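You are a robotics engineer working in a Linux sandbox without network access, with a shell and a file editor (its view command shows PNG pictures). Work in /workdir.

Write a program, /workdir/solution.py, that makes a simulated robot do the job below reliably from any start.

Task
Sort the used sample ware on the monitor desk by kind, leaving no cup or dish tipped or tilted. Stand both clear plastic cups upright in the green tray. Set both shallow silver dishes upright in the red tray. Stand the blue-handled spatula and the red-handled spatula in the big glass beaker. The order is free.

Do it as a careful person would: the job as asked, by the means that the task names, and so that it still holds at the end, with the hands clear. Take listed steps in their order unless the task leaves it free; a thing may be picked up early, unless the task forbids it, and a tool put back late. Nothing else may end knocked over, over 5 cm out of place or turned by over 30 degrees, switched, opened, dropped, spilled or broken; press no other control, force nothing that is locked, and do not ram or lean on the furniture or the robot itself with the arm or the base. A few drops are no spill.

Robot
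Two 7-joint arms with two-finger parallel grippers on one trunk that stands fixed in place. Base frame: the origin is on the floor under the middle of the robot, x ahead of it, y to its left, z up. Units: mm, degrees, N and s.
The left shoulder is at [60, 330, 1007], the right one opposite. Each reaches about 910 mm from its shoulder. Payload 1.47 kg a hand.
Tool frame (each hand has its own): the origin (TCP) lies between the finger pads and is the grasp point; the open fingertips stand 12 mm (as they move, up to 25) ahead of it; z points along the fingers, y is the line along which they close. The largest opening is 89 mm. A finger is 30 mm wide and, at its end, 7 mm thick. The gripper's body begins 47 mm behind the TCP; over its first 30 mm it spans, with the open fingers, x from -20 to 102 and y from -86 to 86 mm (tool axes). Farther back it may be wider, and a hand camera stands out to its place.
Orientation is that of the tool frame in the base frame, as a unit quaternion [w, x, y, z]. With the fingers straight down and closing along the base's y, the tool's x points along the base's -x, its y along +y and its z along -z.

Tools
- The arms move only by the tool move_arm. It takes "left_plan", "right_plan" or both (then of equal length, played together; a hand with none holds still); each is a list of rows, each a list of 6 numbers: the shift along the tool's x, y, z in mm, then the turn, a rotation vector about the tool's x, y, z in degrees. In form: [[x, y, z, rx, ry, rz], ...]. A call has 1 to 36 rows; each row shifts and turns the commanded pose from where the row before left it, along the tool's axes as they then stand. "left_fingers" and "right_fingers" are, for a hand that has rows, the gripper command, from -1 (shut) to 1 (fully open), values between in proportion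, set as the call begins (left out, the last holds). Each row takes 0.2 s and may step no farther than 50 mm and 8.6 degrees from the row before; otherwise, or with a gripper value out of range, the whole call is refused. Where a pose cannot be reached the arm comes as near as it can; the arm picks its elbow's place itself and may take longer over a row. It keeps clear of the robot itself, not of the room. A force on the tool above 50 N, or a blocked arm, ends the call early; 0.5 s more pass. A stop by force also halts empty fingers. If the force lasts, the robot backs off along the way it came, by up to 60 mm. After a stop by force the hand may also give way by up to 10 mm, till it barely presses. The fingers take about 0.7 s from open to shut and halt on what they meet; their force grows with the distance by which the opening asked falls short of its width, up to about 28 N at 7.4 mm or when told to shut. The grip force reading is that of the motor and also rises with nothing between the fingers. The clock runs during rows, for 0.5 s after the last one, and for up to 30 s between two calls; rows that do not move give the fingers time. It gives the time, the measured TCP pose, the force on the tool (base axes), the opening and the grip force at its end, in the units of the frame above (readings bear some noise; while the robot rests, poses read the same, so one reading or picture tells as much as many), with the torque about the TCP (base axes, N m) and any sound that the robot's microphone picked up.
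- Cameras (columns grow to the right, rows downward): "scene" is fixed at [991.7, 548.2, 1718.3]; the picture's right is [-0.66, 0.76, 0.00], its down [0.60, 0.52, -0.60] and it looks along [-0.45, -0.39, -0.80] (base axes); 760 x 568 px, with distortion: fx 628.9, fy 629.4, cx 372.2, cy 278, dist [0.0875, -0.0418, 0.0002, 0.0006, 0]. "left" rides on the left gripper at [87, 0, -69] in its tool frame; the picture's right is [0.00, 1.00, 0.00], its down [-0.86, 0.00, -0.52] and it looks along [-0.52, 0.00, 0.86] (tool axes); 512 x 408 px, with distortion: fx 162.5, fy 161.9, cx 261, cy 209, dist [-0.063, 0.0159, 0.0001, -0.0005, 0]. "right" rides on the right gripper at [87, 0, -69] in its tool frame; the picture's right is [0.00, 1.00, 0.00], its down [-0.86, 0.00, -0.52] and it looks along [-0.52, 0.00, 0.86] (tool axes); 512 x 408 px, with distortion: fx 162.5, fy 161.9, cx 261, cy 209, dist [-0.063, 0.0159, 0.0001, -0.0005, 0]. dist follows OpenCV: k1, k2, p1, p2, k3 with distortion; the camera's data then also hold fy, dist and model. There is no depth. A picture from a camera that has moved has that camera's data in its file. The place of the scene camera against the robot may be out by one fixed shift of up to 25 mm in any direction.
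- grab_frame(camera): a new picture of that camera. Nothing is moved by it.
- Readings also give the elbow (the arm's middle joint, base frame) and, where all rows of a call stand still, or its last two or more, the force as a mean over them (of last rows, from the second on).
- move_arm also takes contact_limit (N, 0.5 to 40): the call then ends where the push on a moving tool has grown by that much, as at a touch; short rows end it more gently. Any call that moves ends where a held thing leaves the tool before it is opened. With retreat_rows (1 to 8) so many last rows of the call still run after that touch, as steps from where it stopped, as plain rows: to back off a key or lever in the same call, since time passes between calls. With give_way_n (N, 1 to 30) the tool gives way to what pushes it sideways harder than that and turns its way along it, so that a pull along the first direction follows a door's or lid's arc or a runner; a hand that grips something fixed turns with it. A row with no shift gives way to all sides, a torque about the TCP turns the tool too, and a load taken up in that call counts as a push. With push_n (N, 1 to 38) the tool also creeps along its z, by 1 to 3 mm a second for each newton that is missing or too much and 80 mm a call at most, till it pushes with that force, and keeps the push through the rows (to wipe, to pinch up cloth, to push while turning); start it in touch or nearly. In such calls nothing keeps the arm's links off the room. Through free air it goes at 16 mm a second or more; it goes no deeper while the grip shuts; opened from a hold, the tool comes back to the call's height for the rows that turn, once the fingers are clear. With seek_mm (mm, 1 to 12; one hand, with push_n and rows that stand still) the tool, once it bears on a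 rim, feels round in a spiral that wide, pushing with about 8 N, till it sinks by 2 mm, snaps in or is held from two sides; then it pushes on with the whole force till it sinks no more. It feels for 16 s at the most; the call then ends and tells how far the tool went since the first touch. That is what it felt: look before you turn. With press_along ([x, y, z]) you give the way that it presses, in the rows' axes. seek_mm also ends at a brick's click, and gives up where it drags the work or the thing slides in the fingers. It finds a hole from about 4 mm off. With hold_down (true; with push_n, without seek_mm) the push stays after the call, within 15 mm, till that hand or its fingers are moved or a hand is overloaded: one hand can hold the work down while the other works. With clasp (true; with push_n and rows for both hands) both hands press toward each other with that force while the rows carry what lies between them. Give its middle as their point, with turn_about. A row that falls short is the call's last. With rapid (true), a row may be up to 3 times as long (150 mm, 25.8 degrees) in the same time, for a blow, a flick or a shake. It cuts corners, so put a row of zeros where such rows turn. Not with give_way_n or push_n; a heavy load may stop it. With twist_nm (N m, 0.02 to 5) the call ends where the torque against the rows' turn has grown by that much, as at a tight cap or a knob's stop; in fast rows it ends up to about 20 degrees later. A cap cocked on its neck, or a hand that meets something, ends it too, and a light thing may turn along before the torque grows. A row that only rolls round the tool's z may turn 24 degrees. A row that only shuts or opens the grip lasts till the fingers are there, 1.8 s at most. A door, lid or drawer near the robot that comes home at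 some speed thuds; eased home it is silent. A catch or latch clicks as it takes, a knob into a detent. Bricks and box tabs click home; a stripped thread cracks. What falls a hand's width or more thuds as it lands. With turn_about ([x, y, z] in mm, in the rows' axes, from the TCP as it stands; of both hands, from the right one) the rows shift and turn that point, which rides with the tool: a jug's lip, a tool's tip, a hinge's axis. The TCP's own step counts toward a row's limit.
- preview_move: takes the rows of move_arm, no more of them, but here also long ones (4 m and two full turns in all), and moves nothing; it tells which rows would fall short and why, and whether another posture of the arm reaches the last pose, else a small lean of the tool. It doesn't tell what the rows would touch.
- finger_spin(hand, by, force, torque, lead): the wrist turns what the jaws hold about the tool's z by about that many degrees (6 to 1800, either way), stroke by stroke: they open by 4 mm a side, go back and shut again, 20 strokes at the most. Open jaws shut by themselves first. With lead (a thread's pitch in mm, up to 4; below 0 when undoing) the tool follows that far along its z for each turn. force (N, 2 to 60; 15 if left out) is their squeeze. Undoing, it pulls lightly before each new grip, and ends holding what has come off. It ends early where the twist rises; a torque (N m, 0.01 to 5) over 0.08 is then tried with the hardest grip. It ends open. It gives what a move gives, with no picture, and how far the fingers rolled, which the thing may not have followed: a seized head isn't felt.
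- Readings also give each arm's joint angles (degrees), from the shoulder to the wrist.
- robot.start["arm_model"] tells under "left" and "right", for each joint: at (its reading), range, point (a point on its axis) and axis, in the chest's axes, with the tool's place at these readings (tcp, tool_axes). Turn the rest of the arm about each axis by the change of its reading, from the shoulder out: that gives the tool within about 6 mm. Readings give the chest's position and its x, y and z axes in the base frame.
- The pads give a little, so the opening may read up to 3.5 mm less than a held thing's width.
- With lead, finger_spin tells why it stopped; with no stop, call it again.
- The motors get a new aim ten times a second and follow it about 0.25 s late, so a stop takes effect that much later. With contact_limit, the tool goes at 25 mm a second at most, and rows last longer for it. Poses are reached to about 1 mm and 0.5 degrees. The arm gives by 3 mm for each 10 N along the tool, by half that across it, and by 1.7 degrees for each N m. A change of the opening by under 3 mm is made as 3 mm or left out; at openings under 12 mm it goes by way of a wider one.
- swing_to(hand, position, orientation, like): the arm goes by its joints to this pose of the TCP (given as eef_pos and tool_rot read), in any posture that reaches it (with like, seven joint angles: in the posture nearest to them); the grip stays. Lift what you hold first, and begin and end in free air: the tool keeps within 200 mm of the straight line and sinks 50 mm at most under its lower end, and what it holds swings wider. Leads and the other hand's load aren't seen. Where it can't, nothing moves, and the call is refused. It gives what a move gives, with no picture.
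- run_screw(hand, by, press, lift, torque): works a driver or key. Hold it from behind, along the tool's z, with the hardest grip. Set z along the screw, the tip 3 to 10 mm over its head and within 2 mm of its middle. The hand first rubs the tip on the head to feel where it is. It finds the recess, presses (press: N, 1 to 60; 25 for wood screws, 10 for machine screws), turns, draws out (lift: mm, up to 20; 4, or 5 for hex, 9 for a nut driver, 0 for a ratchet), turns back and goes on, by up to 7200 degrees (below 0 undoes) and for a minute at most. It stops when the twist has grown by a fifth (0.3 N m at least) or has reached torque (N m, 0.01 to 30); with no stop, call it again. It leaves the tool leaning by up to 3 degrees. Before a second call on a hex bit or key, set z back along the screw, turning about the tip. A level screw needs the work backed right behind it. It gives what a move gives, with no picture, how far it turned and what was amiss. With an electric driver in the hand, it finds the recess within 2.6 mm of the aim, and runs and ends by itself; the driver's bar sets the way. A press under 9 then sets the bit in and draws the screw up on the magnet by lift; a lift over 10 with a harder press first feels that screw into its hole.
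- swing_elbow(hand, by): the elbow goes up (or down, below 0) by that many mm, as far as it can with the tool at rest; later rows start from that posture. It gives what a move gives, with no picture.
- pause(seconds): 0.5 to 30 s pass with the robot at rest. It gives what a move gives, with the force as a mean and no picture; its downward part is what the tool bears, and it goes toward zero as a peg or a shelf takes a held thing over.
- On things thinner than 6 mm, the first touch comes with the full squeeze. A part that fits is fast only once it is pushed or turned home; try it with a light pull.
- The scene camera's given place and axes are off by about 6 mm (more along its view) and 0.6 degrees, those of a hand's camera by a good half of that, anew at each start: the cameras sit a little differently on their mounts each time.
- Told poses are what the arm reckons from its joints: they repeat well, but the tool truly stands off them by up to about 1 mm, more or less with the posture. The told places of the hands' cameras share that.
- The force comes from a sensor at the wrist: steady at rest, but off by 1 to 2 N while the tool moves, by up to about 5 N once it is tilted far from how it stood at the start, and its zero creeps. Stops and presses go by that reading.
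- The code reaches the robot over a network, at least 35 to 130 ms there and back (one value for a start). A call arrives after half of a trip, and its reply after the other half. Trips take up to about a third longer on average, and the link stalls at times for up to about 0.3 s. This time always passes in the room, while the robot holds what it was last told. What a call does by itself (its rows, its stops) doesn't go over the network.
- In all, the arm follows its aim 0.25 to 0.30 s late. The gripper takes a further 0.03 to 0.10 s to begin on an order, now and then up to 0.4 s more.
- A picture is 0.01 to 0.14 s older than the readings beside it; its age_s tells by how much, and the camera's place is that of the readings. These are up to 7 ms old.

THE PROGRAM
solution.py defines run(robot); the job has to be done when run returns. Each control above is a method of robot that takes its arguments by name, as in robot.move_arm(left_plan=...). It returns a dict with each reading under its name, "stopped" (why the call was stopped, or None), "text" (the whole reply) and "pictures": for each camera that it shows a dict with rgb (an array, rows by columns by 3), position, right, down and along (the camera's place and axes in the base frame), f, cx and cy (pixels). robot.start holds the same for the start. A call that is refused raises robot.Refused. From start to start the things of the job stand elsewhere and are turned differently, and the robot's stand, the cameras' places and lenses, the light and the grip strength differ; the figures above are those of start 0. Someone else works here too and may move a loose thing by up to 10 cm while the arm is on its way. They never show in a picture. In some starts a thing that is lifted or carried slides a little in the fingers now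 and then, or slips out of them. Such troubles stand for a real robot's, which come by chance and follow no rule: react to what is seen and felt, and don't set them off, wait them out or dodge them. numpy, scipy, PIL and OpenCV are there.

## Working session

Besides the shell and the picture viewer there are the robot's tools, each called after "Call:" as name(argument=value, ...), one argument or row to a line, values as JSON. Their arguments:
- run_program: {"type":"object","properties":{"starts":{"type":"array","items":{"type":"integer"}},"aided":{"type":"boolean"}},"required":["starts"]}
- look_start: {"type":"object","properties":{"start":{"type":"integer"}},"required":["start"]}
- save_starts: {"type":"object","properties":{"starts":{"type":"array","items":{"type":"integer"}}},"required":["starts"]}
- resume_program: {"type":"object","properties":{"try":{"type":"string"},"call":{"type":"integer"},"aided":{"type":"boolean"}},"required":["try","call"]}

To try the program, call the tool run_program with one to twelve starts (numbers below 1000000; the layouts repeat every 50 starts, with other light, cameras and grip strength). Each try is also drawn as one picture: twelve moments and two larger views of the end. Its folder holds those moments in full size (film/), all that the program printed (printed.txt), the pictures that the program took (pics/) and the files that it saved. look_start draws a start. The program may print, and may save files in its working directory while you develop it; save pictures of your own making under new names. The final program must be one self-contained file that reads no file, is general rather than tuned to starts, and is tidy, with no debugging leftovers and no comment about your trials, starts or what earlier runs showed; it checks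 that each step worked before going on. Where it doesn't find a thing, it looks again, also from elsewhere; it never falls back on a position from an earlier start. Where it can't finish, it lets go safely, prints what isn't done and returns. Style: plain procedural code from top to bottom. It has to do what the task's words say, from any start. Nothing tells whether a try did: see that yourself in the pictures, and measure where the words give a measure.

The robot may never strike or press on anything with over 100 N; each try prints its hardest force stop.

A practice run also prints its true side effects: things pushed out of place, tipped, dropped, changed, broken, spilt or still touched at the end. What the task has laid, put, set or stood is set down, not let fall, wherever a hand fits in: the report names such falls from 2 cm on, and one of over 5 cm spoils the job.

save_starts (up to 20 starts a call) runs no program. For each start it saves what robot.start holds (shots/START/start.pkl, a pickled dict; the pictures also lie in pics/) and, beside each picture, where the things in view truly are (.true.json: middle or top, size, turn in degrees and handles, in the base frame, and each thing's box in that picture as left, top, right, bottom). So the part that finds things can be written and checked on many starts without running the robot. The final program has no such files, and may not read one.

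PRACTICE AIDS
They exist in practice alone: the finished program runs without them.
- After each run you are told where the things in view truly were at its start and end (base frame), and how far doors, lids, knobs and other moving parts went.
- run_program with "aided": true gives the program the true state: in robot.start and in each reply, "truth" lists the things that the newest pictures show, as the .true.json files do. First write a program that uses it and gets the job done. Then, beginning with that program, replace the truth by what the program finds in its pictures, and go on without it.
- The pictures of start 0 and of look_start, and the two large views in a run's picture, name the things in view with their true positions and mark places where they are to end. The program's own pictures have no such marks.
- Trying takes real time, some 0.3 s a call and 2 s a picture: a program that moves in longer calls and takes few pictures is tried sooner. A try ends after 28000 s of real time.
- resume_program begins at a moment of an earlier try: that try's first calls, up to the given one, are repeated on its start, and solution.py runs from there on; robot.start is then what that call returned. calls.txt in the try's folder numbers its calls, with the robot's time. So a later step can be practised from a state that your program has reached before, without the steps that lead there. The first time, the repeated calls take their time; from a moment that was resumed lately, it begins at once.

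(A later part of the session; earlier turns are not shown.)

Call:
run_program(
  starts=[13,14,15,16,17,18,19,20,21,22,23,24],
  aided=true,
)

```text
start 13: the program ran to its end; ended at 369 s after 182 calls; force stops 0; side effects: none; picture: runs/011_start13/film.png
truly, at the start (base frame, mm): tall sample cup middle [670.0, 26.0, 828.0], turned -32.0 degrees; passed tray top [552.0, 411.0, 788.0], turned -155.0 degrees; sample cup middle [628.0, 184.0, 821.0], turned -122.0 degrees; weighing dish middle [499.0, 195.0, 793.0], turned 93.0 degrees; rejected tray top [564.0, -310.0, 788.0], turned -149.0 degrees; weighing dish middle [710.0, -130.0, 793.0], turned -90.0 degrees; lab spatula middle [554.0, -115.0, 791.0], turned -18.0 degrees; mixing beaker middle [761.0, 407.0, 831.0], turned 63.0 degrees; lab spatula middle [584.0, 13.0, 791.0], turned -99.0 degrees; passed tray middle [552.0, 411.0, 796.0], turned -155.0 degrees; rejected tray middle [564.0, -310.0, 796.0], turned -149.0 degrees
truly, at the end (base frame, mm): tall sample cup middle [593.0, 421.0, 831.0], turned -25.0 degrees; passed tray top [552.0, 411.0, 788.0], turned -155.0 degrees; sample cup middle [518.0, 403.0, 824.0], turned -93.0 degrees; weighing dish middle [522.0, -321.0, 795.0], turned -177.0 degrees; rejected tray top [564.0, -310.0, 788.0], turned -149.0 degrees; weighing dish middle [615.0, -295.0, 795.0], turned -106.0 degrees; lab spatula middle [765.0, 396.0, 856.0], turned 132.0 degrees; mixing beaker middle [761.0, 407.0, 831.0], turned 63.0 degrees; lab spatula middle [771.0, 412.0, 855.0], turned -135.0 degrees; melt flow tester start button middle [569.0, -692.0, 847.0], slid to -0.0 (shut 0.0, open 4.0); passed tray middle [552.0, 411.0, 796.0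], turned -155.0 degrees; melt flow tester heat button middle [569.0, -726.0, 847.0], slid to -0.0 (shut 0.0, open 4.0); melt flow tester purge button middle [569.0, -760.0, 847.0], slid to -0.0 (shut 0.0, open 4.0)
truly, parts that move: melt flow tester start button slides from 0 (shut) to 4 (open) mm: -0 at the start, -0 to -0 on the way, -0 at the end; melt flow tester heat button slides from 0 (shut) to 4 (open) mm: -0 at the start, -0 to -0 on the way, -0 at the end; melt flow tester purge button slides from 0 (shut) to 4 (open) mm: -0 at the start, -0 to -0 on the way, -0 at the end; computer power button slides from 0 (shut) to 4 (open) mm: -0 at the start, -0 to -0 on the way, -0 at the end; melt flow tester cut button slides from 0 (shut) to 4 (open) mm: -0 at the start, -0 to -0 on the way, -0 at the end; melt flow tester power switch turns from 0 (shut) to 24 (open) degrees: -0 at the start, -0 to -0 on the way, -0 at the end; near chair seat turns from 0 (shut) to 360 (open) degrees: -0 at the start, -0 to -0 on the way, -0 at the end; left desk outlet switch turns from 0 (shut) to 24 (open) degrees: 24 at the start, 24 to 24 on the way, 24 at the end
All the ware is sorted.

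start 14: the simulator could not run this start; take another

start 15: the program ran to its end; ended at 459 s after 226 calls; force stops 0; side effects: none; picture: runs/011_start15/film.png
truly, at the start (base frame, mm): tall sample cup middle [668.0, 31.0, 828.0], turned -121.0 degrees; passed tray top [699.0, 379.0, 788.0], turned 179.0 degrees; sample cup middle [619.0, 187.0, 821.0], turned 161.0 degrees; weighing dish middle [520.0, 150.0, 793.0], turned -90.0 degrees; rejected tray top [537.0, -343.0, 788.0], turned 142.0 degrees; weighing dish middle [710.0, -130.0, 793.0], turned -90.0 degrees; lab spatula middle [545.0, 48.0, 791.0], turned -29.0 degrees; mixing beaker middle [512.0, 256.0, 831.0], turned -180.0 degrees; lab spatula middle [500.0, -91.0, 791.0], turned 80.0 degrees; rejected tray middle [537.0, -343.0, 796.0], turned 142.0 degrees
truly, at the end (base frame, mm): tall sample cup middle [737.0, 371.0, 831.0], turned -121.0 degrees; passed tray top [699.0, 379.0, 788.0], turned 179.0 degrees; sample cup middle [661.0, 385.0, 824.0], turned 162.0 degrees; weighing dish middle [497.0, -329.0, 795.0], turned -60.0 degrees; rejected tray top [537.0, -343.0, 788.0], turned 142.0 degrees; weighing dish middle [575.0, -378.0, 795.0], turned -144.0 degrees; lab spatula middle [515.0, 277.0, 863.0], turned -90.0 degrees; mixing beaker middle [512.0, 256.0, 831.0], turned -180.0 degrees; lab spatula middle [508.0, 237.0, 861.0], turned 90.0 degrees; melt flow tester start button middle [569.0, -692.0, 847.0], slid to -0.0 (shut 0.0, open 4.0); melt flow tester heat button middle [569.0, -726.0, 847.0], slid to -0.0 (shut 0.0, open 4.0); rejected tray middle [537.0, -343.0, 796.0], turned 142.0 degrees; melt flow tester purge button middle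 [569.0, -760.0, 847.0], slid to -0.0 (shut 0.0, open 4.0)
truly, parts that move: die plug knob slides from 0 (shut) to 35 (open) mm: 0 at the start, 0 to 0 on the way, 0 at the end; melt flow tester start button slides from 0 (shut) to 4 (open) mm: -0 at the start, -0 to -0 on the way, -0 at the end; melt flow tester heat button slides from 0 (shut) to 4 (open) mm: -0 at the start, -0 to -0 on the way, -0 at the end; melt flow tester purge button slides from 0 (shut) to 4 (open) mm: -0 at the start, -0 to -0 on the way, -0 at the end; computer power button slides from 0 (shut) to 4 (open) mm: -0 at the start, -0 to -0 on the way, -0 at the end; melt flow tester cut button slides from 0 (shut) to 4 (open) mm: -0 at the start, -0 to -0 on the way, -0 at the end; melt flow tester power switch turns from 0 (shut) to 24 (open) degrees: -0 at the start, -0 to -0 on the way, -0 at the end; near chair seat turns from 0 (shut) to 360 (open) degrees: -0 at the start, -0 to -0 on the way, -0 at the end
All the ware is sorted.

start 16: the program ran to its end; ended at 377 s after 185 calls; force stops 0; side effects: none; picture: runs/011_start16/film.png
truly, at the start (base frame, mm): tall sample cup middle [675.0, -78.0, 828.0], turned -2.0 degrees; passed tray top [525.0, 434.0, 788.0], turned 156.0 degrees; sample cup middle [630.0, -13.0, 821.0], turned 53.0 degrees; weighing dish middle [481.0, 42.0, 793.0], turned 175.0 degrees; rejected tray top [562.0, -360.0, 788.0], turned 78.0 degrees; weighing dish middle [710.0, -230.0, 793.0], turned -90.0 degrees; lab spatula middle [608.0, 111.0, 791.0], turned 79.0 degrees; mixing beaker middle [707.0, 226.0, 831.0], turned 103.0 degrees; lab spatula middle [476.0, -145.0, 791.0], turned -117.0 degrees
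truly, at the end (base frame, mm): tall sample cup middle [491.0, 461.0, 831.0], turned 148.0 degrees; passed tray top [525.0, 434.0, 788.0], turned 156.0 degrees; sample cup middle [554.0, 414.0, 824.0], turned 40.0 degrees; weighing dish middle [540.0, -402.0, 795.0], turned 130.0 degrees; rejected tray top [562.0, -360.0, 788.0], turned 78.0 degrees; weighing dish middle [586.0, -318.0, 795.0], turned -73.0 degrees; lab spatula middle [709.0, 215.0, 855.0], turned 119.0 degrees; mixing beaker middle [707.0, 226.0, 831.0], turned 103.0 degrees; lab spatula middle [716.0, 232.0, 854.0], turned -132.0 degrees; passed tray middle [525.0, 434.0, 796.0], turned 156.0 degrees
truly, parts that move: die plug knob slides from 0 (shut) to 35 (open) mm: 0 at the start, 0 to 0 on the way, 0 at the end; melt flow tester start button slides from 0 (shut) to 4 (open) mm: -0 at the start, -0 to -0 on the way, -0 at the end; melt flow tester heat button slides from 0 (shut) to 4 (open) mm: -0 at the start, -0 to -0 on the way, -0 at the end; computer power button slides from 0 (shut) to 4 (open) mm: -0 at the start, -0 to -0 on the way, -0 at the end; near chair seat turns from 0 (shut) to 360 (open) degrees: -0 at the start, -0 to -0 on the way, -0 at the end; far chair seat turns from 0 (shut) to 360 (open) degrees: -0 at the start, -0 to -0 on the way, -0 at the end
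All the ware is sorted.

start 17: the program ran to its end; ended at 437 s after 222 calls; force stops 0; side effects: none; picture: runs/011_start17/film.png
truly, at the start (base frame, mm): tall sample cup middle [664.0, -11.0, 828.0], turned -67.0 degrees; passed tray top [583.0, 473.0, 788.0], turned -30.0 degrees; sample cup middle [651.0, 183.0, 821.0], turned 156.0 degrees; weighing dish middle [520.0, 150.0, 793.0], turned -90.0 degrees; rejected tray top [544.0, -382.0, 788.0], turned 162.0 degrees; weighing dish middle [710.0, -130.0, 793.0], turned -90.0 degrees; lab spatula middle [554.0, 33.0, 791.0], turned 40.0 degrees; mixing beaker middle [750.0, 147.0, 831.0], turned -40.0 degrees; lab spatula middle [530.0, -50.0, 791.0], turned 0.0 degrees
truly, at the end (base frame, mm): tall sample cup middle [555.0, 499.0, 831.0], turned -97.0 degrees; passed tray top [583.0, 473.0, 788.0], turned -30.0 degrees; sample cup middle [617.0, 454.0, 824.0], turned 149.0 degrees; weighing dish middle [498.0, -380.0, 795.0], turned 5.0 degrees; rejected tray top [544.0, -382.0, 788.0], turned 162.0 degrees; weighing dish middle [588.0, -413.0, 795.0], turned -136.0 degrees; lab spatula middle [759.0, 139.0, 855.0], turned 122.0 degrees; mixing beaker middle [750.0, 147.0, 831.0], turned -40.0 degrees; lab spatula middle [754.0, 157.0, 854.0], turned -128.0 degrees; die plug knob middle [713.0, -644.0, 1052.0], slid to 0.0 (shut 0.0, open 35.0); melt flow tester start button middle [569.0, -692.0, 847.0], slid to -0.0 (shut 0.0, open 4.0); melt flow tester heat button middle [569.0, -726.0, 847.0], slid to -0.0 (shut 0.0, open 4.0); rejected tray middle [544.0, -382.0, 796.0], turned 162.0 degrees; passed tray middle [583.0, 473.0, 796.0], turned -30.0 degrees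; melt flow tester purge button middle [569.0, -760.0, 847.0], slid to -0.0 (shut 0.0, open 4.0)
truly, parts that move: die plug knob slides from 0 (shut) to 35 (open) mm: 0 at the start, 0 to 0 on the way, 0 at the end; melt flow tester start button slides from 0 (shut) to 4 (open) mm: -0 at the start, -0 to -0 on the way, -0 at the end; melt flow tester heat button slides from 0 (shut) to 4 (open) mm: -0 at the start, -0 to -0 on the way, -0 at the end; melt flow tester purge button slides from 0 (shut) to 4 (open) mm: -0 at the start, -0 to -0 on the way, -0 at the end; computer power button slides from 0 (shut) to 4 (open) mm: -0 at the start, -0 to -0 on the way, -0 at the end; melt flow tester cut button slides from 0 (shut) to 4 (open) mm: -0 at the start, -0 to -0 on the way, -0 at the end; melt flow tester power switch turns from 0 (shut) to 24 (open) degrees: -0 at the start, -0 to -0 on the way, -0 at the end; near chair seat turns from 0 (shut) to 360 (open) degrees: -0 at the start, -0 to -0 on the way, -0 at the end
All the ware is sorted.

start 18: the program ran to its end; ended at 461 s after 212 calls; force stops 0; side effects: none; picture: runs/011_start18/film.png
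truly, at the start (base frame, mm): tall sample cup middle [575.0, -43.0, 828.0], turned -111.0 degrees; passed tray top [505.0, 368.0, 788.0], turned 97.0 degrees; sample cup middle [674.0, 86.0, 821.0], turned 156.0 degrees; weighing dish middle [537.0, 127.0, 793.0], turned -177.0 degrees; rejected tray top [582.0, -407.0, 788.0], turned -125.0 degrees; weighing dish middle [710.0, -180.0, 793.0], turned -90.0 degrees; lab spatula middle [530.0, -20.0, 791.0], turned -90.0 degrees; mixing beaker middle [677.0, 431.0, 831.0], turned -108.0 degrees; lab spatula middle [540.0, -184.0, 791.0], turned 53.0 degrees; passed tray middle [505.0, 368.0, 796.0], turned 97.0 degrees
truly, at the end (base frame, mm): tall sample cup middle [511.0, 408.0, 831.0], turned -156.0 degrees; passed tray top [505.0, 368.0, 788.0], turned 97.0 degrees; sample cup middle [502.0, 331.0, 824.0], turned 96.0 degrees; weighing dish middle [568.0, -452.0, 795.0], turned 121.0 degrees; rejected tray top [582.0, -407.0, 788.0], turned -125.0 degrees; weighing dish middle [595.0, -362.0, 795.0], turned -15.0 degrees; lab spatula middle [681.0, 441.0, 855.0], turned -94.0 degrees; mixing beaker middle [677.0, 431.0, 831.0], turned -108.0 degrees; lab spatula middle [684.0, 423.0, 855.0], turned 151.0 degrees; passed tray middle [505.0, 368.0, 796.0], turned 97.0 degrees; melt flow tester start button middle [569.0, -742.0, 847.0], slid to -0.0 (shut 0.0, open 4.0); rejected tray middle [582.0, -407.0, 796.0], turned -125.0 degrees
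truly, parts that move: die plug knob slides from 0 (shut) to 35 (open) mm: 0 at the start, 0 to 0 on the way, 0 at the end; melt flow tester start button slides from 0 (shut) to 4 (open) mm: -0 at the start, -0 to -0 on the way, -0 at the end; melt flow tester heat button slides from 0 (shut) to 4 (open) mm: -0 at the start, -0 to -0 on the way, -0 at the end; melt flow tester purge button slides from 0 (shut) to 4 (open) mm: -0 at the start, -0 to -0 on the way, -0 at the end; near chair seat turns from 0 (shut) to 360 (open) degrees: -0 at the start, -0 to -0 on the way, -0 at the end; computer power button slides from 0 (shut) to 4 (open) mm: -0 at the start, -0 to -0 on the way, -0 at the end
All the ware is sorted.

start 19: the program ran to its end; ended at 493 s after 234 calls; force stops 0; side effects: none; picture: runs/011_start19/film.png
truly, at the start (base frame, mm): tall sample cup middle [665.0, -111.0, 828.0], turned 76.0 degrees; passed tray top [562.0, 305.0, 788.0], turned 92.0 degrees; sample cup middle [636.0, 89.0, 821.0], turned -111.0 degrees; weighing dish middle [522.0, 66.0, 793.0], turned 2.0 degrees; rejected tray top [526.0, -431.0, 788.0], turned 36.0 degrees; weighing dish middle [710.0, -230.0, 793.0], turned -90.0 degrees; lab spatula middle [530.0, -70.0, 791.0], turned -90.0 degrees; mixing beaker middle [733.0, 320.0, 831.0], turned 51.0 degrees; lab spatula middle [601.0, -98.0, 791.0], turned 97.0 degrees; passed tray middle [562.0, 305.0, 796.0], turned 92.0 degrees
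truly, at the end (base frame, mm): tall sample cup middle [571.0, 345.0, 831.0], turned 46.0 degrees; passed tray top [562.0, 305.0, 788.0], turned 92.0 degrees; sample cup middle [558.0, 270.0, 824.0], turned 174.0 degrees; weighing dish middle [498.0, -469.0, 795.0], turned -65.0 degrees; rejected tray top [526.0, -431.0, 788.0], turned 36.0 degrees; weighing dish middle [556.0, -393.0, 795.0], turned -61.0 degrees; lab spatula middle [745.0, 322.0, 856.0], turned -141.0 degrees; mixing beaker middle [733.0, 320.0, 831.0], turned 51.0 degrees; lab spatula middle [737.0, 310.0, 855.0], turned 111.0 degrees; rejected tray middle [526.0, -431.0, 796.0], turned 36.0 degrees; die plug knob middle [712.0, -744.0, 1052.0], slid to 0.0 (shut 0.0, open 35.0)
truly, parts that move: die plug knob slides from 0 (shut) to 35 (open) mm: 0 at the start, 0 to 0 on the way, 0 at the end; melt flow tester start button slides from 0 (shut) to 4 (open) mm: -0 at the start, -0 to -0 on the way, -0 at the end; melt flow tester heat button slides from 0 (shut) to 4 (open) mm: -0 at the start, -0 to -0 on the way, -0 at the end; computer power button slides from 0 (shut) to 4 (open) mm: -0 at the start, -0 to -0 on the way, -0 at the end; near chair seat turns from 0 (shut) to 360 (open) degrees: -0 at the start, -0 to -0 on the way, -0 at the end
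All the ware is sorted.

start 20: the program ran to its end; ended at 392 s after 193 calls; force stops 0; side effects: none; picture: runs/011_start20/film.png
truly, at the start (base frame, mm): tall sample cup middle [680.0, -28.0, 828.0], turned 156.0 degrees; passed tray top [726.0, 446.0, 788.0], turned 88.0 degrees; sample cup middle [613.0, 118.0, 821.0], turned 179.0 degrees; weighing dish middle [520.0, 150.0, 793.0], turned -90.0 degrees; rejected tray top [525.0, -343.0, 788.0], turned -115.0 degrees; weighing dish middle [710.0, -130.0, 793.0], turned -90.0 degrees; lab spatula middle [506.0, 39.0, 791.0], turned 146.0 degrees; mixing beaker middle [739.0, 217.0, 831.0], turned 94.0 degrees; lab spatula middle [573.0, -76.0, 791.0], turned 178.0 degrees; rejected tray middle [525.0, -343.0, 796.0], turned -115.0 degrees
truly, at the end (base frame, mm): tall sample cup middle [713.0, 479.0, 831.0], turned -144.0 degrees; passed tray top [726.0, 446.0, 788.0], turned 88.0 degrees; sample cup middle [707.0, 401.0, 824.0], turned -121.0 degrees; weighing dish middle [494.0, -378.0, 795.0], turned 19.0 degrees; rejected tray top [525.0, -343.0, 788.0], turned -115.0 degrees; weighing dish middle [557.0, -308.0, 795.0], turned -150.0 degrees; lab spatula middle [750.0, 214.0, 855.0], turned 147.0 degrees; mixing beaker middle [739.0, 217.0, 831.0], turned 94.0 degrees; lab spatula middle [742.0, 229.0, 856.0], turned -120.0 degrees; melt flow tester start button middle [569.0, -692.0, 847.0], slid to -0.0 (shut 0.0, open 4.0); melt flow tester heat button middle [569.0, -726.0, 847.0], slid to -0.0 (shut 0.0, open 4.0); rejected tray middle [525.0, -343.0, 796.0], turned -115.0 degrees; melt flow tester purge button middle [569.0, -760.0, 847.0], slid to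 -0.0 (shut 0.0, open 4.0)
truly, parts that move: die plug knob slides from 0 (shut) to 35 (open) mm: 0 at the start, 0 to 0 on the way, 0 at the end; melt flow tester start button slides from 0 (shut) to 4 (open) mm: -0 at the start, -0 to -0 on the way, -0 at the end; melt flow tester heat button slides from 0 (shut) to 4 (open) mm: -0 at the start, -0 to -0 on the way, -0 at the end; melt flow tester purge button slides from 0 (shut) to 4 (open) mm: -0 at the start, -0 to -0 on the way, -0 at the end; computer power button slides from 0 (shut) to 4 (open) mm: -0 at the start, -0 to -0 on the way, -0 at the end; melt flow tester cut button slides from 0 (shut) to 4 (open) mm: -0 at the start, -0 to -0 on the way, -0 at the end; melt flow tester power switch turns from 0 (shut) to 24 (open) degrees: -0 at the start, -0 to -0 on the way, -0 at the end; near chair seat turns from 0 (shut) to 360 (open) degrees: -0 at the start, -0 to -0 on the way, -0 at the end
All the ware is sorted.

start 21: the program ran to its end; ended at 433 s after 200 calls; force stops 0; side effects: none; picture: runs/011_start21/film.png
truly, at the start (base frame, mm): tall sample cup middle [663.0, 40.0, 828.0], turned -50.0 degrees; passed tray top [523.0, 364.0, 788.0], turned -6.0 degrees; sample cup middle [643.0, 190.0, 821.0], turned -77.0 degrees; weighing dish middle [520.0, 150.0, 793.0], turned -90.0 degrees; rejected tray top [549.0, -384.0, 788.0], turned -162.0 degrees; weighing dish middle [710.0, -130.0, 793.0], turned -90.0 degrees; lab spatula middle [551.0, -64.0, 791.0], turned 123.0 degrees; mixing beaker middle [771.0, 242.0, 831.0], turned -164.0 degrees; lab spatula middle [474.0, -98.0, 791.0], turned 89.0 degrees
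truly, at the end (base frame, mm): tall sample cup middle [564.0, 370.0, 831.0], turned -79.0 degrees; passed tray top [523.0, 364.0, 788.0], turned -6.0 degrees; sample cup middle [488.0, 364.0, 824.0], turned -61.0 degrees; weighing dish middle [513.0, -414.0, 795.0], turned 16.0 degrees; rejected tray top [549.0, -384.0, 788.0], turned -162.0 degrees; weighing dish middle [601.0, -387.0, 795.0], turned -111.0 degrees; lab spatula middle [778.0, 233.0, 855.0], turned 109.0 degrees; mixing beaker middle [771.0, 242.0, 831.0], turned -164.0 degrees; lab spatula middle [778.0, 250.0, 854.0], turned -146.0 degrees; melt flow tester start button middle [569.0, -692.0, 847.0], slid to -0.0 (shut 0.0, open 4.0); melt flow tester heat button middle [569.0, -726.0, 847.0], slid to -0.0 (shut 0.0, open 4.0); passed tray middle [523.0, 364.0, 796.0], turned -6.0 degrees; rejected tray middle [549.0, -384.0, 796.0], turned -162.0 degrees; melt flow tester purge button middle [569.0, -760.0, 847.0], slid to -0.0 (shut 0.0, open 4.0)
truly, parts that move: die plug knob slides from 0 (shut) to 35 (open) mm: 0 at the start, 0 to 0 on the way, 0 at the end; melt flow tester start button slides from 0 (shut) to 4 (open) mm: -0 at the start, -0 to -0 on the way, -0 at the end; melt flow tester heat button slides from 0 (shut) to 4 (open) mm: -0 at the start, -0 to -0 on the way, -0 at the end; melt flow tester purge button slides from 0 (shut) to 4 (open) mm: -0 at the start, -0 to -0 on the way, -0 at the end; computer power button slides from 0 (shut) to 4 (open) mm: -0 at the start, -0 to -0 on the way, -0 at the end; melt flow tester cut button slides from 0 (shut) to 4 (open) mm: -0 at the start, -0 to -0 on the way, -0 at the end; melt flow tester power switch turns from 0 (shut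) to 24 (open) degrees: -0 at the start, -0 to -0 on the way, -0 at the end; near chair seat turns from 0 (shut) to 360 (open) degrees: -0 at the start, -0 to -0 on the way, -0 at the end
All the ware is sorted.

start 22: the program ran to its end; ended at 552 s after 305 calls; force stops 0; side effects: chair near seat is still touched; picture: runs/011_start22/film.png
truly, at the start (base frame, mm): tall sample cup middle [545.0, -51.0, 828.0], turned 29.0 degrees; passed tray top [614.0, 423.0, 788.0], turned 136.0 degrees; sample cup middle [562.0, 27.0, 821.0], turned -47.0 degrees; weighing dish middle [487.0, 238.0, 793.0], turned -93.0 degrees; rejected tray top [607.0, -372.0, 788.0], turned 163.0 degrees; weighing dish middle [660.0, -180.0, 793.0], turned -90.0 degrees; lab spatula middle [520.0, 110.0, 791.0], turned 6.0 degrees; mixing beaker middle [713.0, 171.0, 831.0], turned -3.0 degrees; lab spatula middle [527.0, -133.0, 791.0], turned -166.0 degrees
truly, at the end (base frame, mm): tall sample cup middle [592.0, 455.0, 831.0], turned 28.0 degrees; passed tray top [614.0, 423.0, 788.0], turned 136.0 degrees; sample cup middle [637.0, 391.0, 824.0], turned -61.0 degrees; weighing dish middle [528.0, 101.0, 802.0], turned -97.0 degrees; rejected tray top [607.0, -372.0, 788.0], turned 163.0 degrees; weighing dish middle [647.0, -398.0, 795.0], turned 79.0 degrees; lab spatula middle [526.0, 111.0, 791.0], turned 6.0 degrees; mixing beaker middle [713.0, 171.0, 831.0], turned -3.0 degrees; lab spatula middle [720.0, 179.0, 854.0], turned -128.0 degrees; melt flow tester start button middle [519.0, -742.0, 847.0], slid to -0.0 (shut 0.0, open 4.0); melt flow tester heat button middle [519.0, -776.0, 847.0], slid to -0.0 (shut 0.0, open 4.0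)
truly, parts that move: die plug knob slides from 0 (shut) to 35 (open) mm: 0 at the start, 0 to 0 on the way, 0 at the end; melt flow tester start button slides from 0 (shut) to 4 (open) mm: -0 at the start, -0 to -0 on the way, -0 at the end; melt flow tester heat button slides from 0 (shut) to 4 (open) mm: -0 at the start, -0 to -0 on the way, -0 at the end; computer power button slides from 0 (shut) to 4 (open) mm: -0 at the start, -0 to -0 on the way, -0 at the end; melt flow tester purge button slides from 0 (shut) to 4 (open) mm: -0 at the start, -0 to -0 on the way, -0 at the end; melt flow tester cut button slides from 0 (shut) to 4 (open) mm: -0 at the start, -0 to -0 on the way, -0 at the end; near chair seat turns from 0 (shut) to 360 (open) degrees: 1.2 at the start, 1.1 to 1.2 on the way, 1.1 at the end; left desk outlet switch turns from 0 (shut) to 24 (open) degrees: 24 at the start, 24 to 24 on the way, 24 at the end
Not done: first dish, blue spatula

start 23: the program ran to its end; ended at 555 s after 281 calls; force stops 0; side effects: none; picture: runs/011_start23/film.png
truly, at the start (base frame, mm): tall sample cup middle [679.0, -83.0, 828.0], turned -13.0 degrees; passed tray top [522.0, 434.0, 788.0], turned -117.0 degrees; sample cup middle [675.0, 127.0, 821.0], turned 76.0 degrees; weighing dish middle [544.0, 179.0, 793.0], turned 5.0 degrees; rejected tray top [680.0, -326.0, 788.0], turned 177.0 degrees; weighing dish middle [710.0, -180.0, 793.0], turned -90.0 degrees; lab spatula middle [550.0, -38.0, 791.0], turned -23.0 degrees; mixing beaker middle [771.0, 277.0, 831.0], turned 17.0 degrees; lab spatula middle [525.0, -141.0, 791.0], turned -8.0 degrees; die plug knob middle [713.0, -694.0, 1052.0], slid to 0.0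 (shut 0.0, open 35.0); melt flow tester start button middle [569.0, -742.0, 847.0], slid to -0.0 (shut 0.0, open 4.0); melt flow tester heat button middle [569.0, -776.0, 847.0], slid to -0.0 (shut 0.0, open 4.0); melt flow tester purge button middle [569.0, -810.0, 847.0], slid to -0.0 (shut 0.0, open 4.0); melt flow tester cut button middle [569.0, -844.0, 847.0], slid to -0.0 (shut 0.0, open 4.0); melt flow tester power switch middle [568.0, -877.0, 846.0], turned to -0.0 degrees (shut 0.0, open 24.0)
truly, at the end (base frame, mm): tall sample cup middle [548.0, 465.0, 831.0], turned -56.0 degrees; passed tray top [522.0, 434.0, 788.0], turned -117.0 degrees; sample cup middle [502.0, 401.0, 824.0], turned 151.0 degrees; weighing dish middle [724.0, -343.0, 795.0], turned -69.0 degrees; rejected tray top [680.0, -326.0, 788.0], turned 177.0 degrees; weighing dish middle [633.0, -341.0, 795.0], turned -165.0 degrees; lab spatula middle [782.0, 280.0, 855.0], turned -144.0 degrees; mixing beaker middle [771.0, 277.0, 831.0], turned 17.0 degrees; lab spatula middle [775.0, 267.0, 855.0], turned 133.0 degrees; passed tray middle [522.0, 434.0, 796.0], turned -117.0 degrees; melt flow tester start button middle [569.0, -742.0, 847.0], slid to -0.0 (shut 0.0, open 4.0)
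truly, parts that move: die plug knob slides from 0 (shut) to 35 (open) mm: 0 at the start, 0 to 0 on the way, 0 at the end; melt flow tester start button slides from 0 (shut) to 4 (open) mm: -0 at the start, -0 to -0 on the way, -0 at the end; melt flow tester heat button slides from 0 (shut) to 4 (open) mm: -0 at the start, -0 to -0 on the way, -0 at the end; melt flow tester purge button slides from 0 (shut) to 4 (open) mm: -0 at the start, -0 to -0 on the way, -0 at the end; melt flow tester cut button slides from 0 (shut) to 4 (open) mm: -0 at the start, -0 to -0 on the way, -0 at the end; melt flow tester power switch turns from 0 (shut) to 24 (open) degrees: -0 at the start, -0 to -0 on the way, -0 at the end; computer power button slides from 0 (shut) to 4 (open) mm: -0 at the start, -0 to -0 on the way, -0 at the end; near chair seat turns from 0 (shut) to 360 (open) degrees: -0 at the start, -0 to -0 on the way, -0 at the end
All the ware is sorted.

start 24: the program ran to its end; ended at 633 s after 304 calls; force stops 0; side effects: none; picture: runs/011_start24/film.png
truly, at the start (base frame, mm): tall sample cup middle [597.0, -80.0, 828.0], turned 125.0 degrees; passed tray top [459.0, 285.0, 788.0], turned 92.0 degrees; sample cup middle [560.0, 11.0, 821.0], turned 164.0 degrees; weighing dish middle [470.0, 100.0, 793.0], turned -90.0 degrees; rejected tray top [556.0, -368.0, 788.0], turned -66.0 degrees; weighing dish middle [660.0, -180.0, 793.0], turned -90.0 degrees; lab spatula middle [480.0, -20.0, 791.0], turned -90.0 degrees; mixing beaker middle [654.0, 290.0, 831.0], turned -159.0 degrees; lab spatula middle [480.0, -100.0, 791.0], turned 0.0 degrees; passed tray middle [459.0, 285.0, 796.0], turned 92.0 degrees
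truly, at the end (base frame, mm): tall sample cup middle [480.0, 239.0, 831.0], turned -144.0 degrees; passed tray top [459.0, 285.0, 788.0], turned 92.0 degrees; sample cup middle [467.0, 325.0, 824.0], turned 119.0 degrees; weighing dish middle [562.0, -413.0, 795.0], turned -106.0 degrees; rejected tray top [556.0, -368.0, 788.0], turned -66.0 degrees; weighing dish middle [521.0, -330.0, 795.0], turned 137.0 degrees; lab spatula middle [660.0, 299.0, 855.0], turned -115.0 degrees; mixing beaker middle [654.0, 290.0, 831.0], turned -159.0 degrees; lab spatula middle [659.0, 281.0, 855.0], turned 143.0 degrees; die plug knob middle [663.0, -694.0, 1052.0], slid to 0.0 (shut 0.0, open 35.0); melt flow tester start button middle [519.0, -742.0, 847.0], slid to -0.0 (shut 0.0, open 4.0); melt flow tester heat button middle [519.0, -776.0, 847.0], slid to -0.0 (shut 0.0, open 4.0); rejected tray middle [556.0, -368.0, 796.0], turned -66.0 degrees; passed tray middle [459.0, 285.0, 796.0], turned 92.0 degrees
truly, parts that move: die plug knob slides from 0 (shut) to 35 (open) mm: 0 at the start, 0 to 0 on the way, 0 at the end; melt flow tester start button slides from 0 (shut) to 4 (open) mm: -0 at the start, -0 to -0 on the way, -0 at the end; melt flow tester heat button slides from 0 (shut) to 4 (open) mm: -0 at the start, -0 to -0 on the way, -0 at the end; computer power button slides from 0 (shut) to 4 (open) mm: -0 at the start, -0 to -0 on the way, -0 at the end; melt flow tester purge button slides from 0 (shut) to 4 (open) mm: -0 at the start, -0 to -0 on the way, -0 at the end; melt flow tester cut button slides from 0 (shut) to 4 (open) mm: -0 at the start, -0 to -0 on the way, -0 at the end; near chair seat turns from 0 (shut) to 360 (open) degrees: 3.6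 at the start, 3.5 to 3.8 on the way, 3.7 at the end; right desk outlet switch turns from 0 (shut) to 24 (open) degrees: 24 at the start, 24 to 24 on the way, 24 at the end
All the ware is sorted.
```

```bash
cd /workdir/runs/011_start22; grep -v "swin\|pic " log.txt | cut -c1-220 | sed -n '1,400p' | awk 'NR>55' | head -190
```

```text
> take first dish
 #73 t155 move r [403, 259, 918]  gap 21.6  
 #74 t156 move r [403, 258, 918]  gap 21.6  
    ~ first dish   (486,236,792 l0) r0.54 e2
 #76 t157 move r [425, 253, 857]  gap 21.6  
    ~ first dish   (486,236,792 l0) r0.47 e2
 #78 t158 move r [426, 252, 854]  gap 21.6  
 #79 t161 move r [440, 250, 814]  gap 21.6  
    ~ first dish   (486,236,792 l0) r0.38 e2
 #81 t163 move r [439, 249, 814]  gap 6.8  dish(485,238,793 y-94 t0)
< take first dish True (1s)
> put first dish
 #82 t164 move r [439, 249, 852]  gap 6.8  dish(485,238,831 y-94 t0)
 > carry right first dish True
  #84 t168 move r [488, 70, 851] [50, 25, -2, 107, -26, 43, -4] gap 0.0 STOP 14 (right hand): the held thing left the tool; the commanded pose is n F[0.1, 0.0, -0.5] dish(527,102,801 y-107 t13)
 < carry right first dish True None (1s)
 #85 t170 move r [488, 70, 852]  gap 14.8  
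 #86 t171 move r [451, 82, 954]  gap 14.8  
< put first dish home=False doubt=True (2s)
> survey 
< survey  green tray:(613,422,785 l0) r0.97 e2 red tray:(607,-374,785 l0) r0.99 e2 beaker:(713,170,831 l0) r0.70 e1 tall cup:(591,454,830 l0) r0.60 e1 short cup:(636,391,824 l0) r0.63 e1 first dish:(528,99,792 l0) r0.45 
< plan_pick first dish True right cost 7.8 z [ 33.   -8.9 -94. ] x [25.9 96.6  0. ] (4s)
> take first dish
 #133 t290 move r [445, 121, 918]  gap 22.0  
 #134 t291 move r [445, 122, 918]  gap 22.0  
    ~ first dish   (528,98,792 l0) r0.37 e9
 #136 t293 move r [467, 114, 857]  gap 22.0  
    ~ first dish   (528,98,792 l0) r0.28 e9
 #138 t294 move r [467, 114, 854]  gap 22.0  
 #139 t296 move r [478, 112, 826]  gap 22.0 STOP 9 (right hand): the force on the tool changed by as much as was asked; F[-0.1, -0.1, 0.3] 
    ~ first dish   (528,98,792 l0) r0.21 e9
 #141 t298 move r [441, 121, 929]  gap 22.0  dish(527,100,801 y-108 t13)
< take first dish False (1s)
< plan_pick first dish True right cost 7.8 z [ 33.   -8.9 -94. ] x [25.9 96.6  0. ] (4s)
> take first dish
 #142 t303 move r [441, 121, 929]  gap 22.0  
 #143 t304 move r [445, 120, 918]  gap 22.0  
    ~ first dish   (529,101,792 l0) r0.34 e8
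 #145 t306 move r [468, 118, 857]  gap 22.0  
    ~ first dish   (529,101,792 l0) r0.29 e8
 #147 t307 move r [468, 118, 854]  gap 22.0  
 #148 t309 move r [479, 115, 826]  gap 22.0 STOP 9 (right hand): the force on the tool changed by as much as was asked; F[0.0, 0.1, 0.2] dish(528,98,802 y-111 t10) spat(522,110,791 y6 t0)
    ~ first dish   (529,101,792 l0) r0.13 e10
 #150 t311 move r [442, 124, 929]  gap 22.0  dish(525,100,802 y-110 t14)
< take first dish False (1s)
< plan_pick first dish True right cost 8.3 z [ 24.2 -24.2 -94. ] x [70.7 70.7  0. ] (3s)
> take first dish
 #152 t317 move r [468, 162, 918]  gap 22.0  
 #153 t318 move r [468, 162, 918]  gap 22.0  
    ~ first dish   (529,101,792 l0) r0.33 e10
 #155 t319 move r [483, 146, 858]  gap 22.0  
    ~ first dish   (529,101,792 l0) r0.22 e10
 #157 t320 move r [485, 146, 854]  gap 22.0  
 #158 t323 move r [493, 136, 820]  gap 22.0 STOP 9 (right hand): the force on the tool changed by as much as was asked; F[0.0, 0.2, 0.7] dish(529,102,805 y-100 t0)
 #160 t326 move r [466, 163, 922]  gap 22.0  dish(526,104,802 y-101 t11)
< take first dish False (2s)
< plan_pick first dish True right cost 8.3 z [ 34.2  -0.  -94. ] x [  0. 100.   0.] (4s)
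> take first dish
 #162 t332 move r [443, 101, 918]  gap 22.0  
 #163 t333 move r [443, 101, 918]  gap 22.0  
    ~ first dish   (529,101,792 l0) r0.46 e10
 #165 t334 move r [465, 102, 857]  gap 22.0  
    ~ first dish   (529,101,792 l0) r0.37 e10
 #167 t336 move r [466, 100, 854]  gap 22.0  
 #168 t338 move r [477, 102, 826]  gap 22.0 STOP 9 (right hand): the force on the tool changed by as much as was asked; F[-0.2, 0.0, -0.3] spat(524,109,791 y6 t0)
 #170 t340 move r [440, 102, 929]  gap 22.0  
< take first dish False (1s)
< plan_pick first dish True right cost 7.7 z [ 24.2 -24.2 -94. ] x [70.7 70.7  0. ] (3s)
> take first dish
 #172 t346 move r [468, 162, 918]  gap 22.0  
 #173 t346 move r [468, 162, 918]  gap 22.0  
    ~ first dish   (529,101,792 l0) r0.34 e10
 #175 t348 move r [484, 145, 857]  gap 22.0  
    ~ first dish   (529,101,792 l0) r0.22 e10
 #177 t350 move r [485, 146, 854]  gap 22.0  
 #178 t352 move r [494, 137, 820]  gap 22.0 STOP 9 (right hand): the force on the tool changed by as much as was asked; F[-0.1, 0.0, 0.1] dish(526,103,805 y-99 t0)
 #180 t355 move r [467, 164, 922]  gap 22.0  
< take first dish False (2s)
< plan_pick first dish True right cost 8.6 z [ 33.    8.9 -94. ] x [-25.9  96.6   0. ] (3s)
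> take first dish
 #183 t362 move r [446, 79, 918]  gap 22.0  
 #184 t362 move r [446, 79, 918]  gap 22.0  
    ~ first dish   (530,101,792 l0) r0.42 e10
 #186 t364 move r [468, 85, 857]  gap 22.0  
    ~ first dish   (530,101,792 l0) r0.46 e10
 #188 t365 move r [469, 84, 854]  gap 22.0  
 #189 t367 move r [480, 87, 826]  gap 22.0 STOP 9 (right hand): the force on the tool changed by as much as was asked; F[0.1, -0.2, 0.4] dish(528,104,802 y-98 t10)
    ~ first dish   (531,101,792 l0) r0.29 e10
 #191 t369 move r [443, 78, 928]  gap 22.0  
< take first dish False (1s)
< plan_pick first dish True right cost 8.6 z [ 33.    8.9 -94. ] x [-25.9  96.6   0. ] (4s)
> take first dish
 #193 t375 move r [448, 78, 918]  gap 22.0  
 #194 t376 move r [448, 79, 917]  gap 22.0  
    ~ first dish   (531,101,792 l0) r0.32 e10
 #196 t378 move r [468, 84, 858]  gap 22.0  
    ~ first dish   (531,101,792 l0) r0.29 e10
 #198 t379 move r [470, 85, 853]  gap 22.0  
 #199 t381 move r [481, 88, 826]  gap 22.0 STOP 9 (right hand): the force on the tool changed by as much as was asked; F[0.1, -0.2, 0.0] dish(529,104,802 y-100 t14) spat(526,111,791 y6 t0)
    ~ first dish   (531,102,792 l0) r0.26 e10
 #201 t383 move r [444, 78, 928]  gap 22.0  
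< take first dish False (1s)
< plan_pick second dish True right cost 8.2 z [ 34.2  -0.  -94. ] x [  0. 100.   0.] (3s)
> take second dish
 #203 t390 move r [575, -180, 918]  gap 22.0  
 #204 t391 move r [573, -181, 918]  gap 22.0  
    ~ second dish   (660,-181,792 l0) r0.55 e1
 #206 t392 move r [597, -180, 857]  gap 22.0  dish(614,-193,793 y-89 t0)
    ~ second dish  MOVED 33 (628,-191,792 l0) r0.54 e26
 #208 t394 move r [574, -180, 917]  gap 22.0  dish(571,-206,793 y-87 t0)
< take second dish False (1s)
< plan_pick second dish True right cost 9.0 z [ 34.2  -0.  -94. ] x [  0. 100.   0.] (3s)
> take second dish
 #210 t399 move r [542, -191, 918]  gap 22.0  
 #211 t400 move r [543, -190, 919]  gap 22.0  
    ~ second dish  MOVED 62 (567,-200,792 l0) r0.51 e7
 #213 t401 move r [543, -190, 919]  gap 22.0  
< take second dish False (0s)
< plan_pick second dish True right cost 10.3 z [-29.6  17.1 -94. ] x [-50.  -86.6   0. ] (4s)
< plan_pick red spatula True right cost 18.4 z [-33.2  -8.2 -94. ] x [ 91.2  22.6 -34.2] (5s)
> take second dish
 #216 t416 move r [642, -244, 918]  gap 22.0  
 #217 t417 move r [641, -244, 917]  gap 22.0  
    ~ second dish  MOVED 8 (572,-207,792 l0) r0.71 e1
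 #219 t419 move r [626, -238, 857]  gap 22.0  
    ~ second dish   (572,-206,792 l0) r0.47 e1
 #221 t420 move r [627, -237, 854]  gap 22.0  
 #222 t422 move r [613, -231, 815]  gap 22.0  
    ~ second dish   (572,-206,792 l0) r0.48 e1
 #224 t425 move r [614, -231, 815]  gap 5.2  dish(573,-207,794 y-87 t2)
< take second dish True (2s)
> put second dish
 #225 t426 move r [613, -231, 852]  gap 5.2  dish(573,-207,831 y-87 t2)
 > carry right second dish True
  #227 t430 move r [642, -258, 853] [9, 44, 3, 71, -12, 83, 64] gap 5.2  dish(607,-289,831 y-16 t1)
  #229 t435 move r [614, -366, 854] [-13, 17, 13, 120, -34, 32, -19] gap 5.2  dish(647,-400,832 y78 t1)
 < carry right second dish True [ 647.9 -399.8  788. ] (2s)
 > set_down right second dish
  #231 t436 move r [614, -366, 853]  gap 5.2  
  #232 t439 move r [614, -365, 818] [-12, 21, 11, 120, -38, 29, -16] gap 5.2 STOP 11 (right hand): the force on the tool changed by as much as was asked F[-0.3, 0.3, 0.1] dish(647,-398,796 y79 t1)
 < set_down right second dish True (0s)
 #233 t440 move r [614, -365, 818]  gap 14.8  
 #234 t442 move r [586, -338, 921]  gap 14.8  
    ~ second dish  MOVED 112 (648,-402,796 l0) r0.51 e4
< put second dish home=True doubt=False (3s)
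< plan_pick red spatula True right cost 12.5 z [   0.    0. -100.] x [97.1 24.   0. ] (7s)
> take red spatula
 #237 t452 move r [572, -123, 922]  gap 36.0  
 #238 t453 move r [572, -123, 923]  gap 36.0  
    ~ red spatula   (568,-124,791 l90) r0.71 e1
 #240 t454 move r [572, -124, 856]  gap 36.0  
    ~ red spatula   (567,-124,791 l90) r0.64 e1
 #242 t456 move r [572, -122, 854]  gap 36.0  
 #243 t458 move r [572, -123, 812]  gap 36.0  
    ~ red spatula   (567,-124,791 l90) r0.57 e1
 #245 t460 move r [572, -123, 812]  gap 14.0  
< take red spatula True (1s)
> put red spatula
 #246 t461 move r [572, -123, 850]  gap 14.0  spat(527,-134,829 y-166 t0)
 > carry right red spatula True
  #248 t466 move r [673, 86, 929] [32, 34, 1, 99, -12, 1, 12] gap 14.0  spat(661,78,878 y-147 t49)
  #250 t469 move r [717, 174, 1022]  gap 14.0  spat(724,180,970 y-137 t75)
 < carry right red spatula True [703.4 160.9 791. ] (1s)
 > set_down right red spatula
  #252 t470 move r [716, 173, 1023]  gap 14.0  
  #253 t476 move r [716, 173, 926] [26, 59, 12, 78, -15, -27, 1] gap 14.0 STOP 28 (right hand): the arm was blocked (upper arm on something outside); F[0.0, 0.4, -0.6] spat(723,180,874 y-137 t75)
 < set_down right red spatula True (0s)
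 #254 t478 move r [716, 173, 928]  gap 30.0  spat(720,179,854 y-128 t56)
 #255 t479 move r [640, 100, 958]  gap 30.0  
    ~ red spatula  MOVED 26 (734,196,890 l34) r0.68 e2
< put red spatula home=True doubt=False (2s)
> survey 
< survey  green tray:(613,422,785 l0) r0.98 e2 red tray:(608,-373,785 l0) r0.96 e1 beaker:(712,170,831 l0) r0.64 e1 tall cup:(591,454,830 l0) r0.60 e1 short cup:(636,391,824 l0) r0.63 e1 first dish:(529,98,792 l0) r0.44 
cpu 208
```

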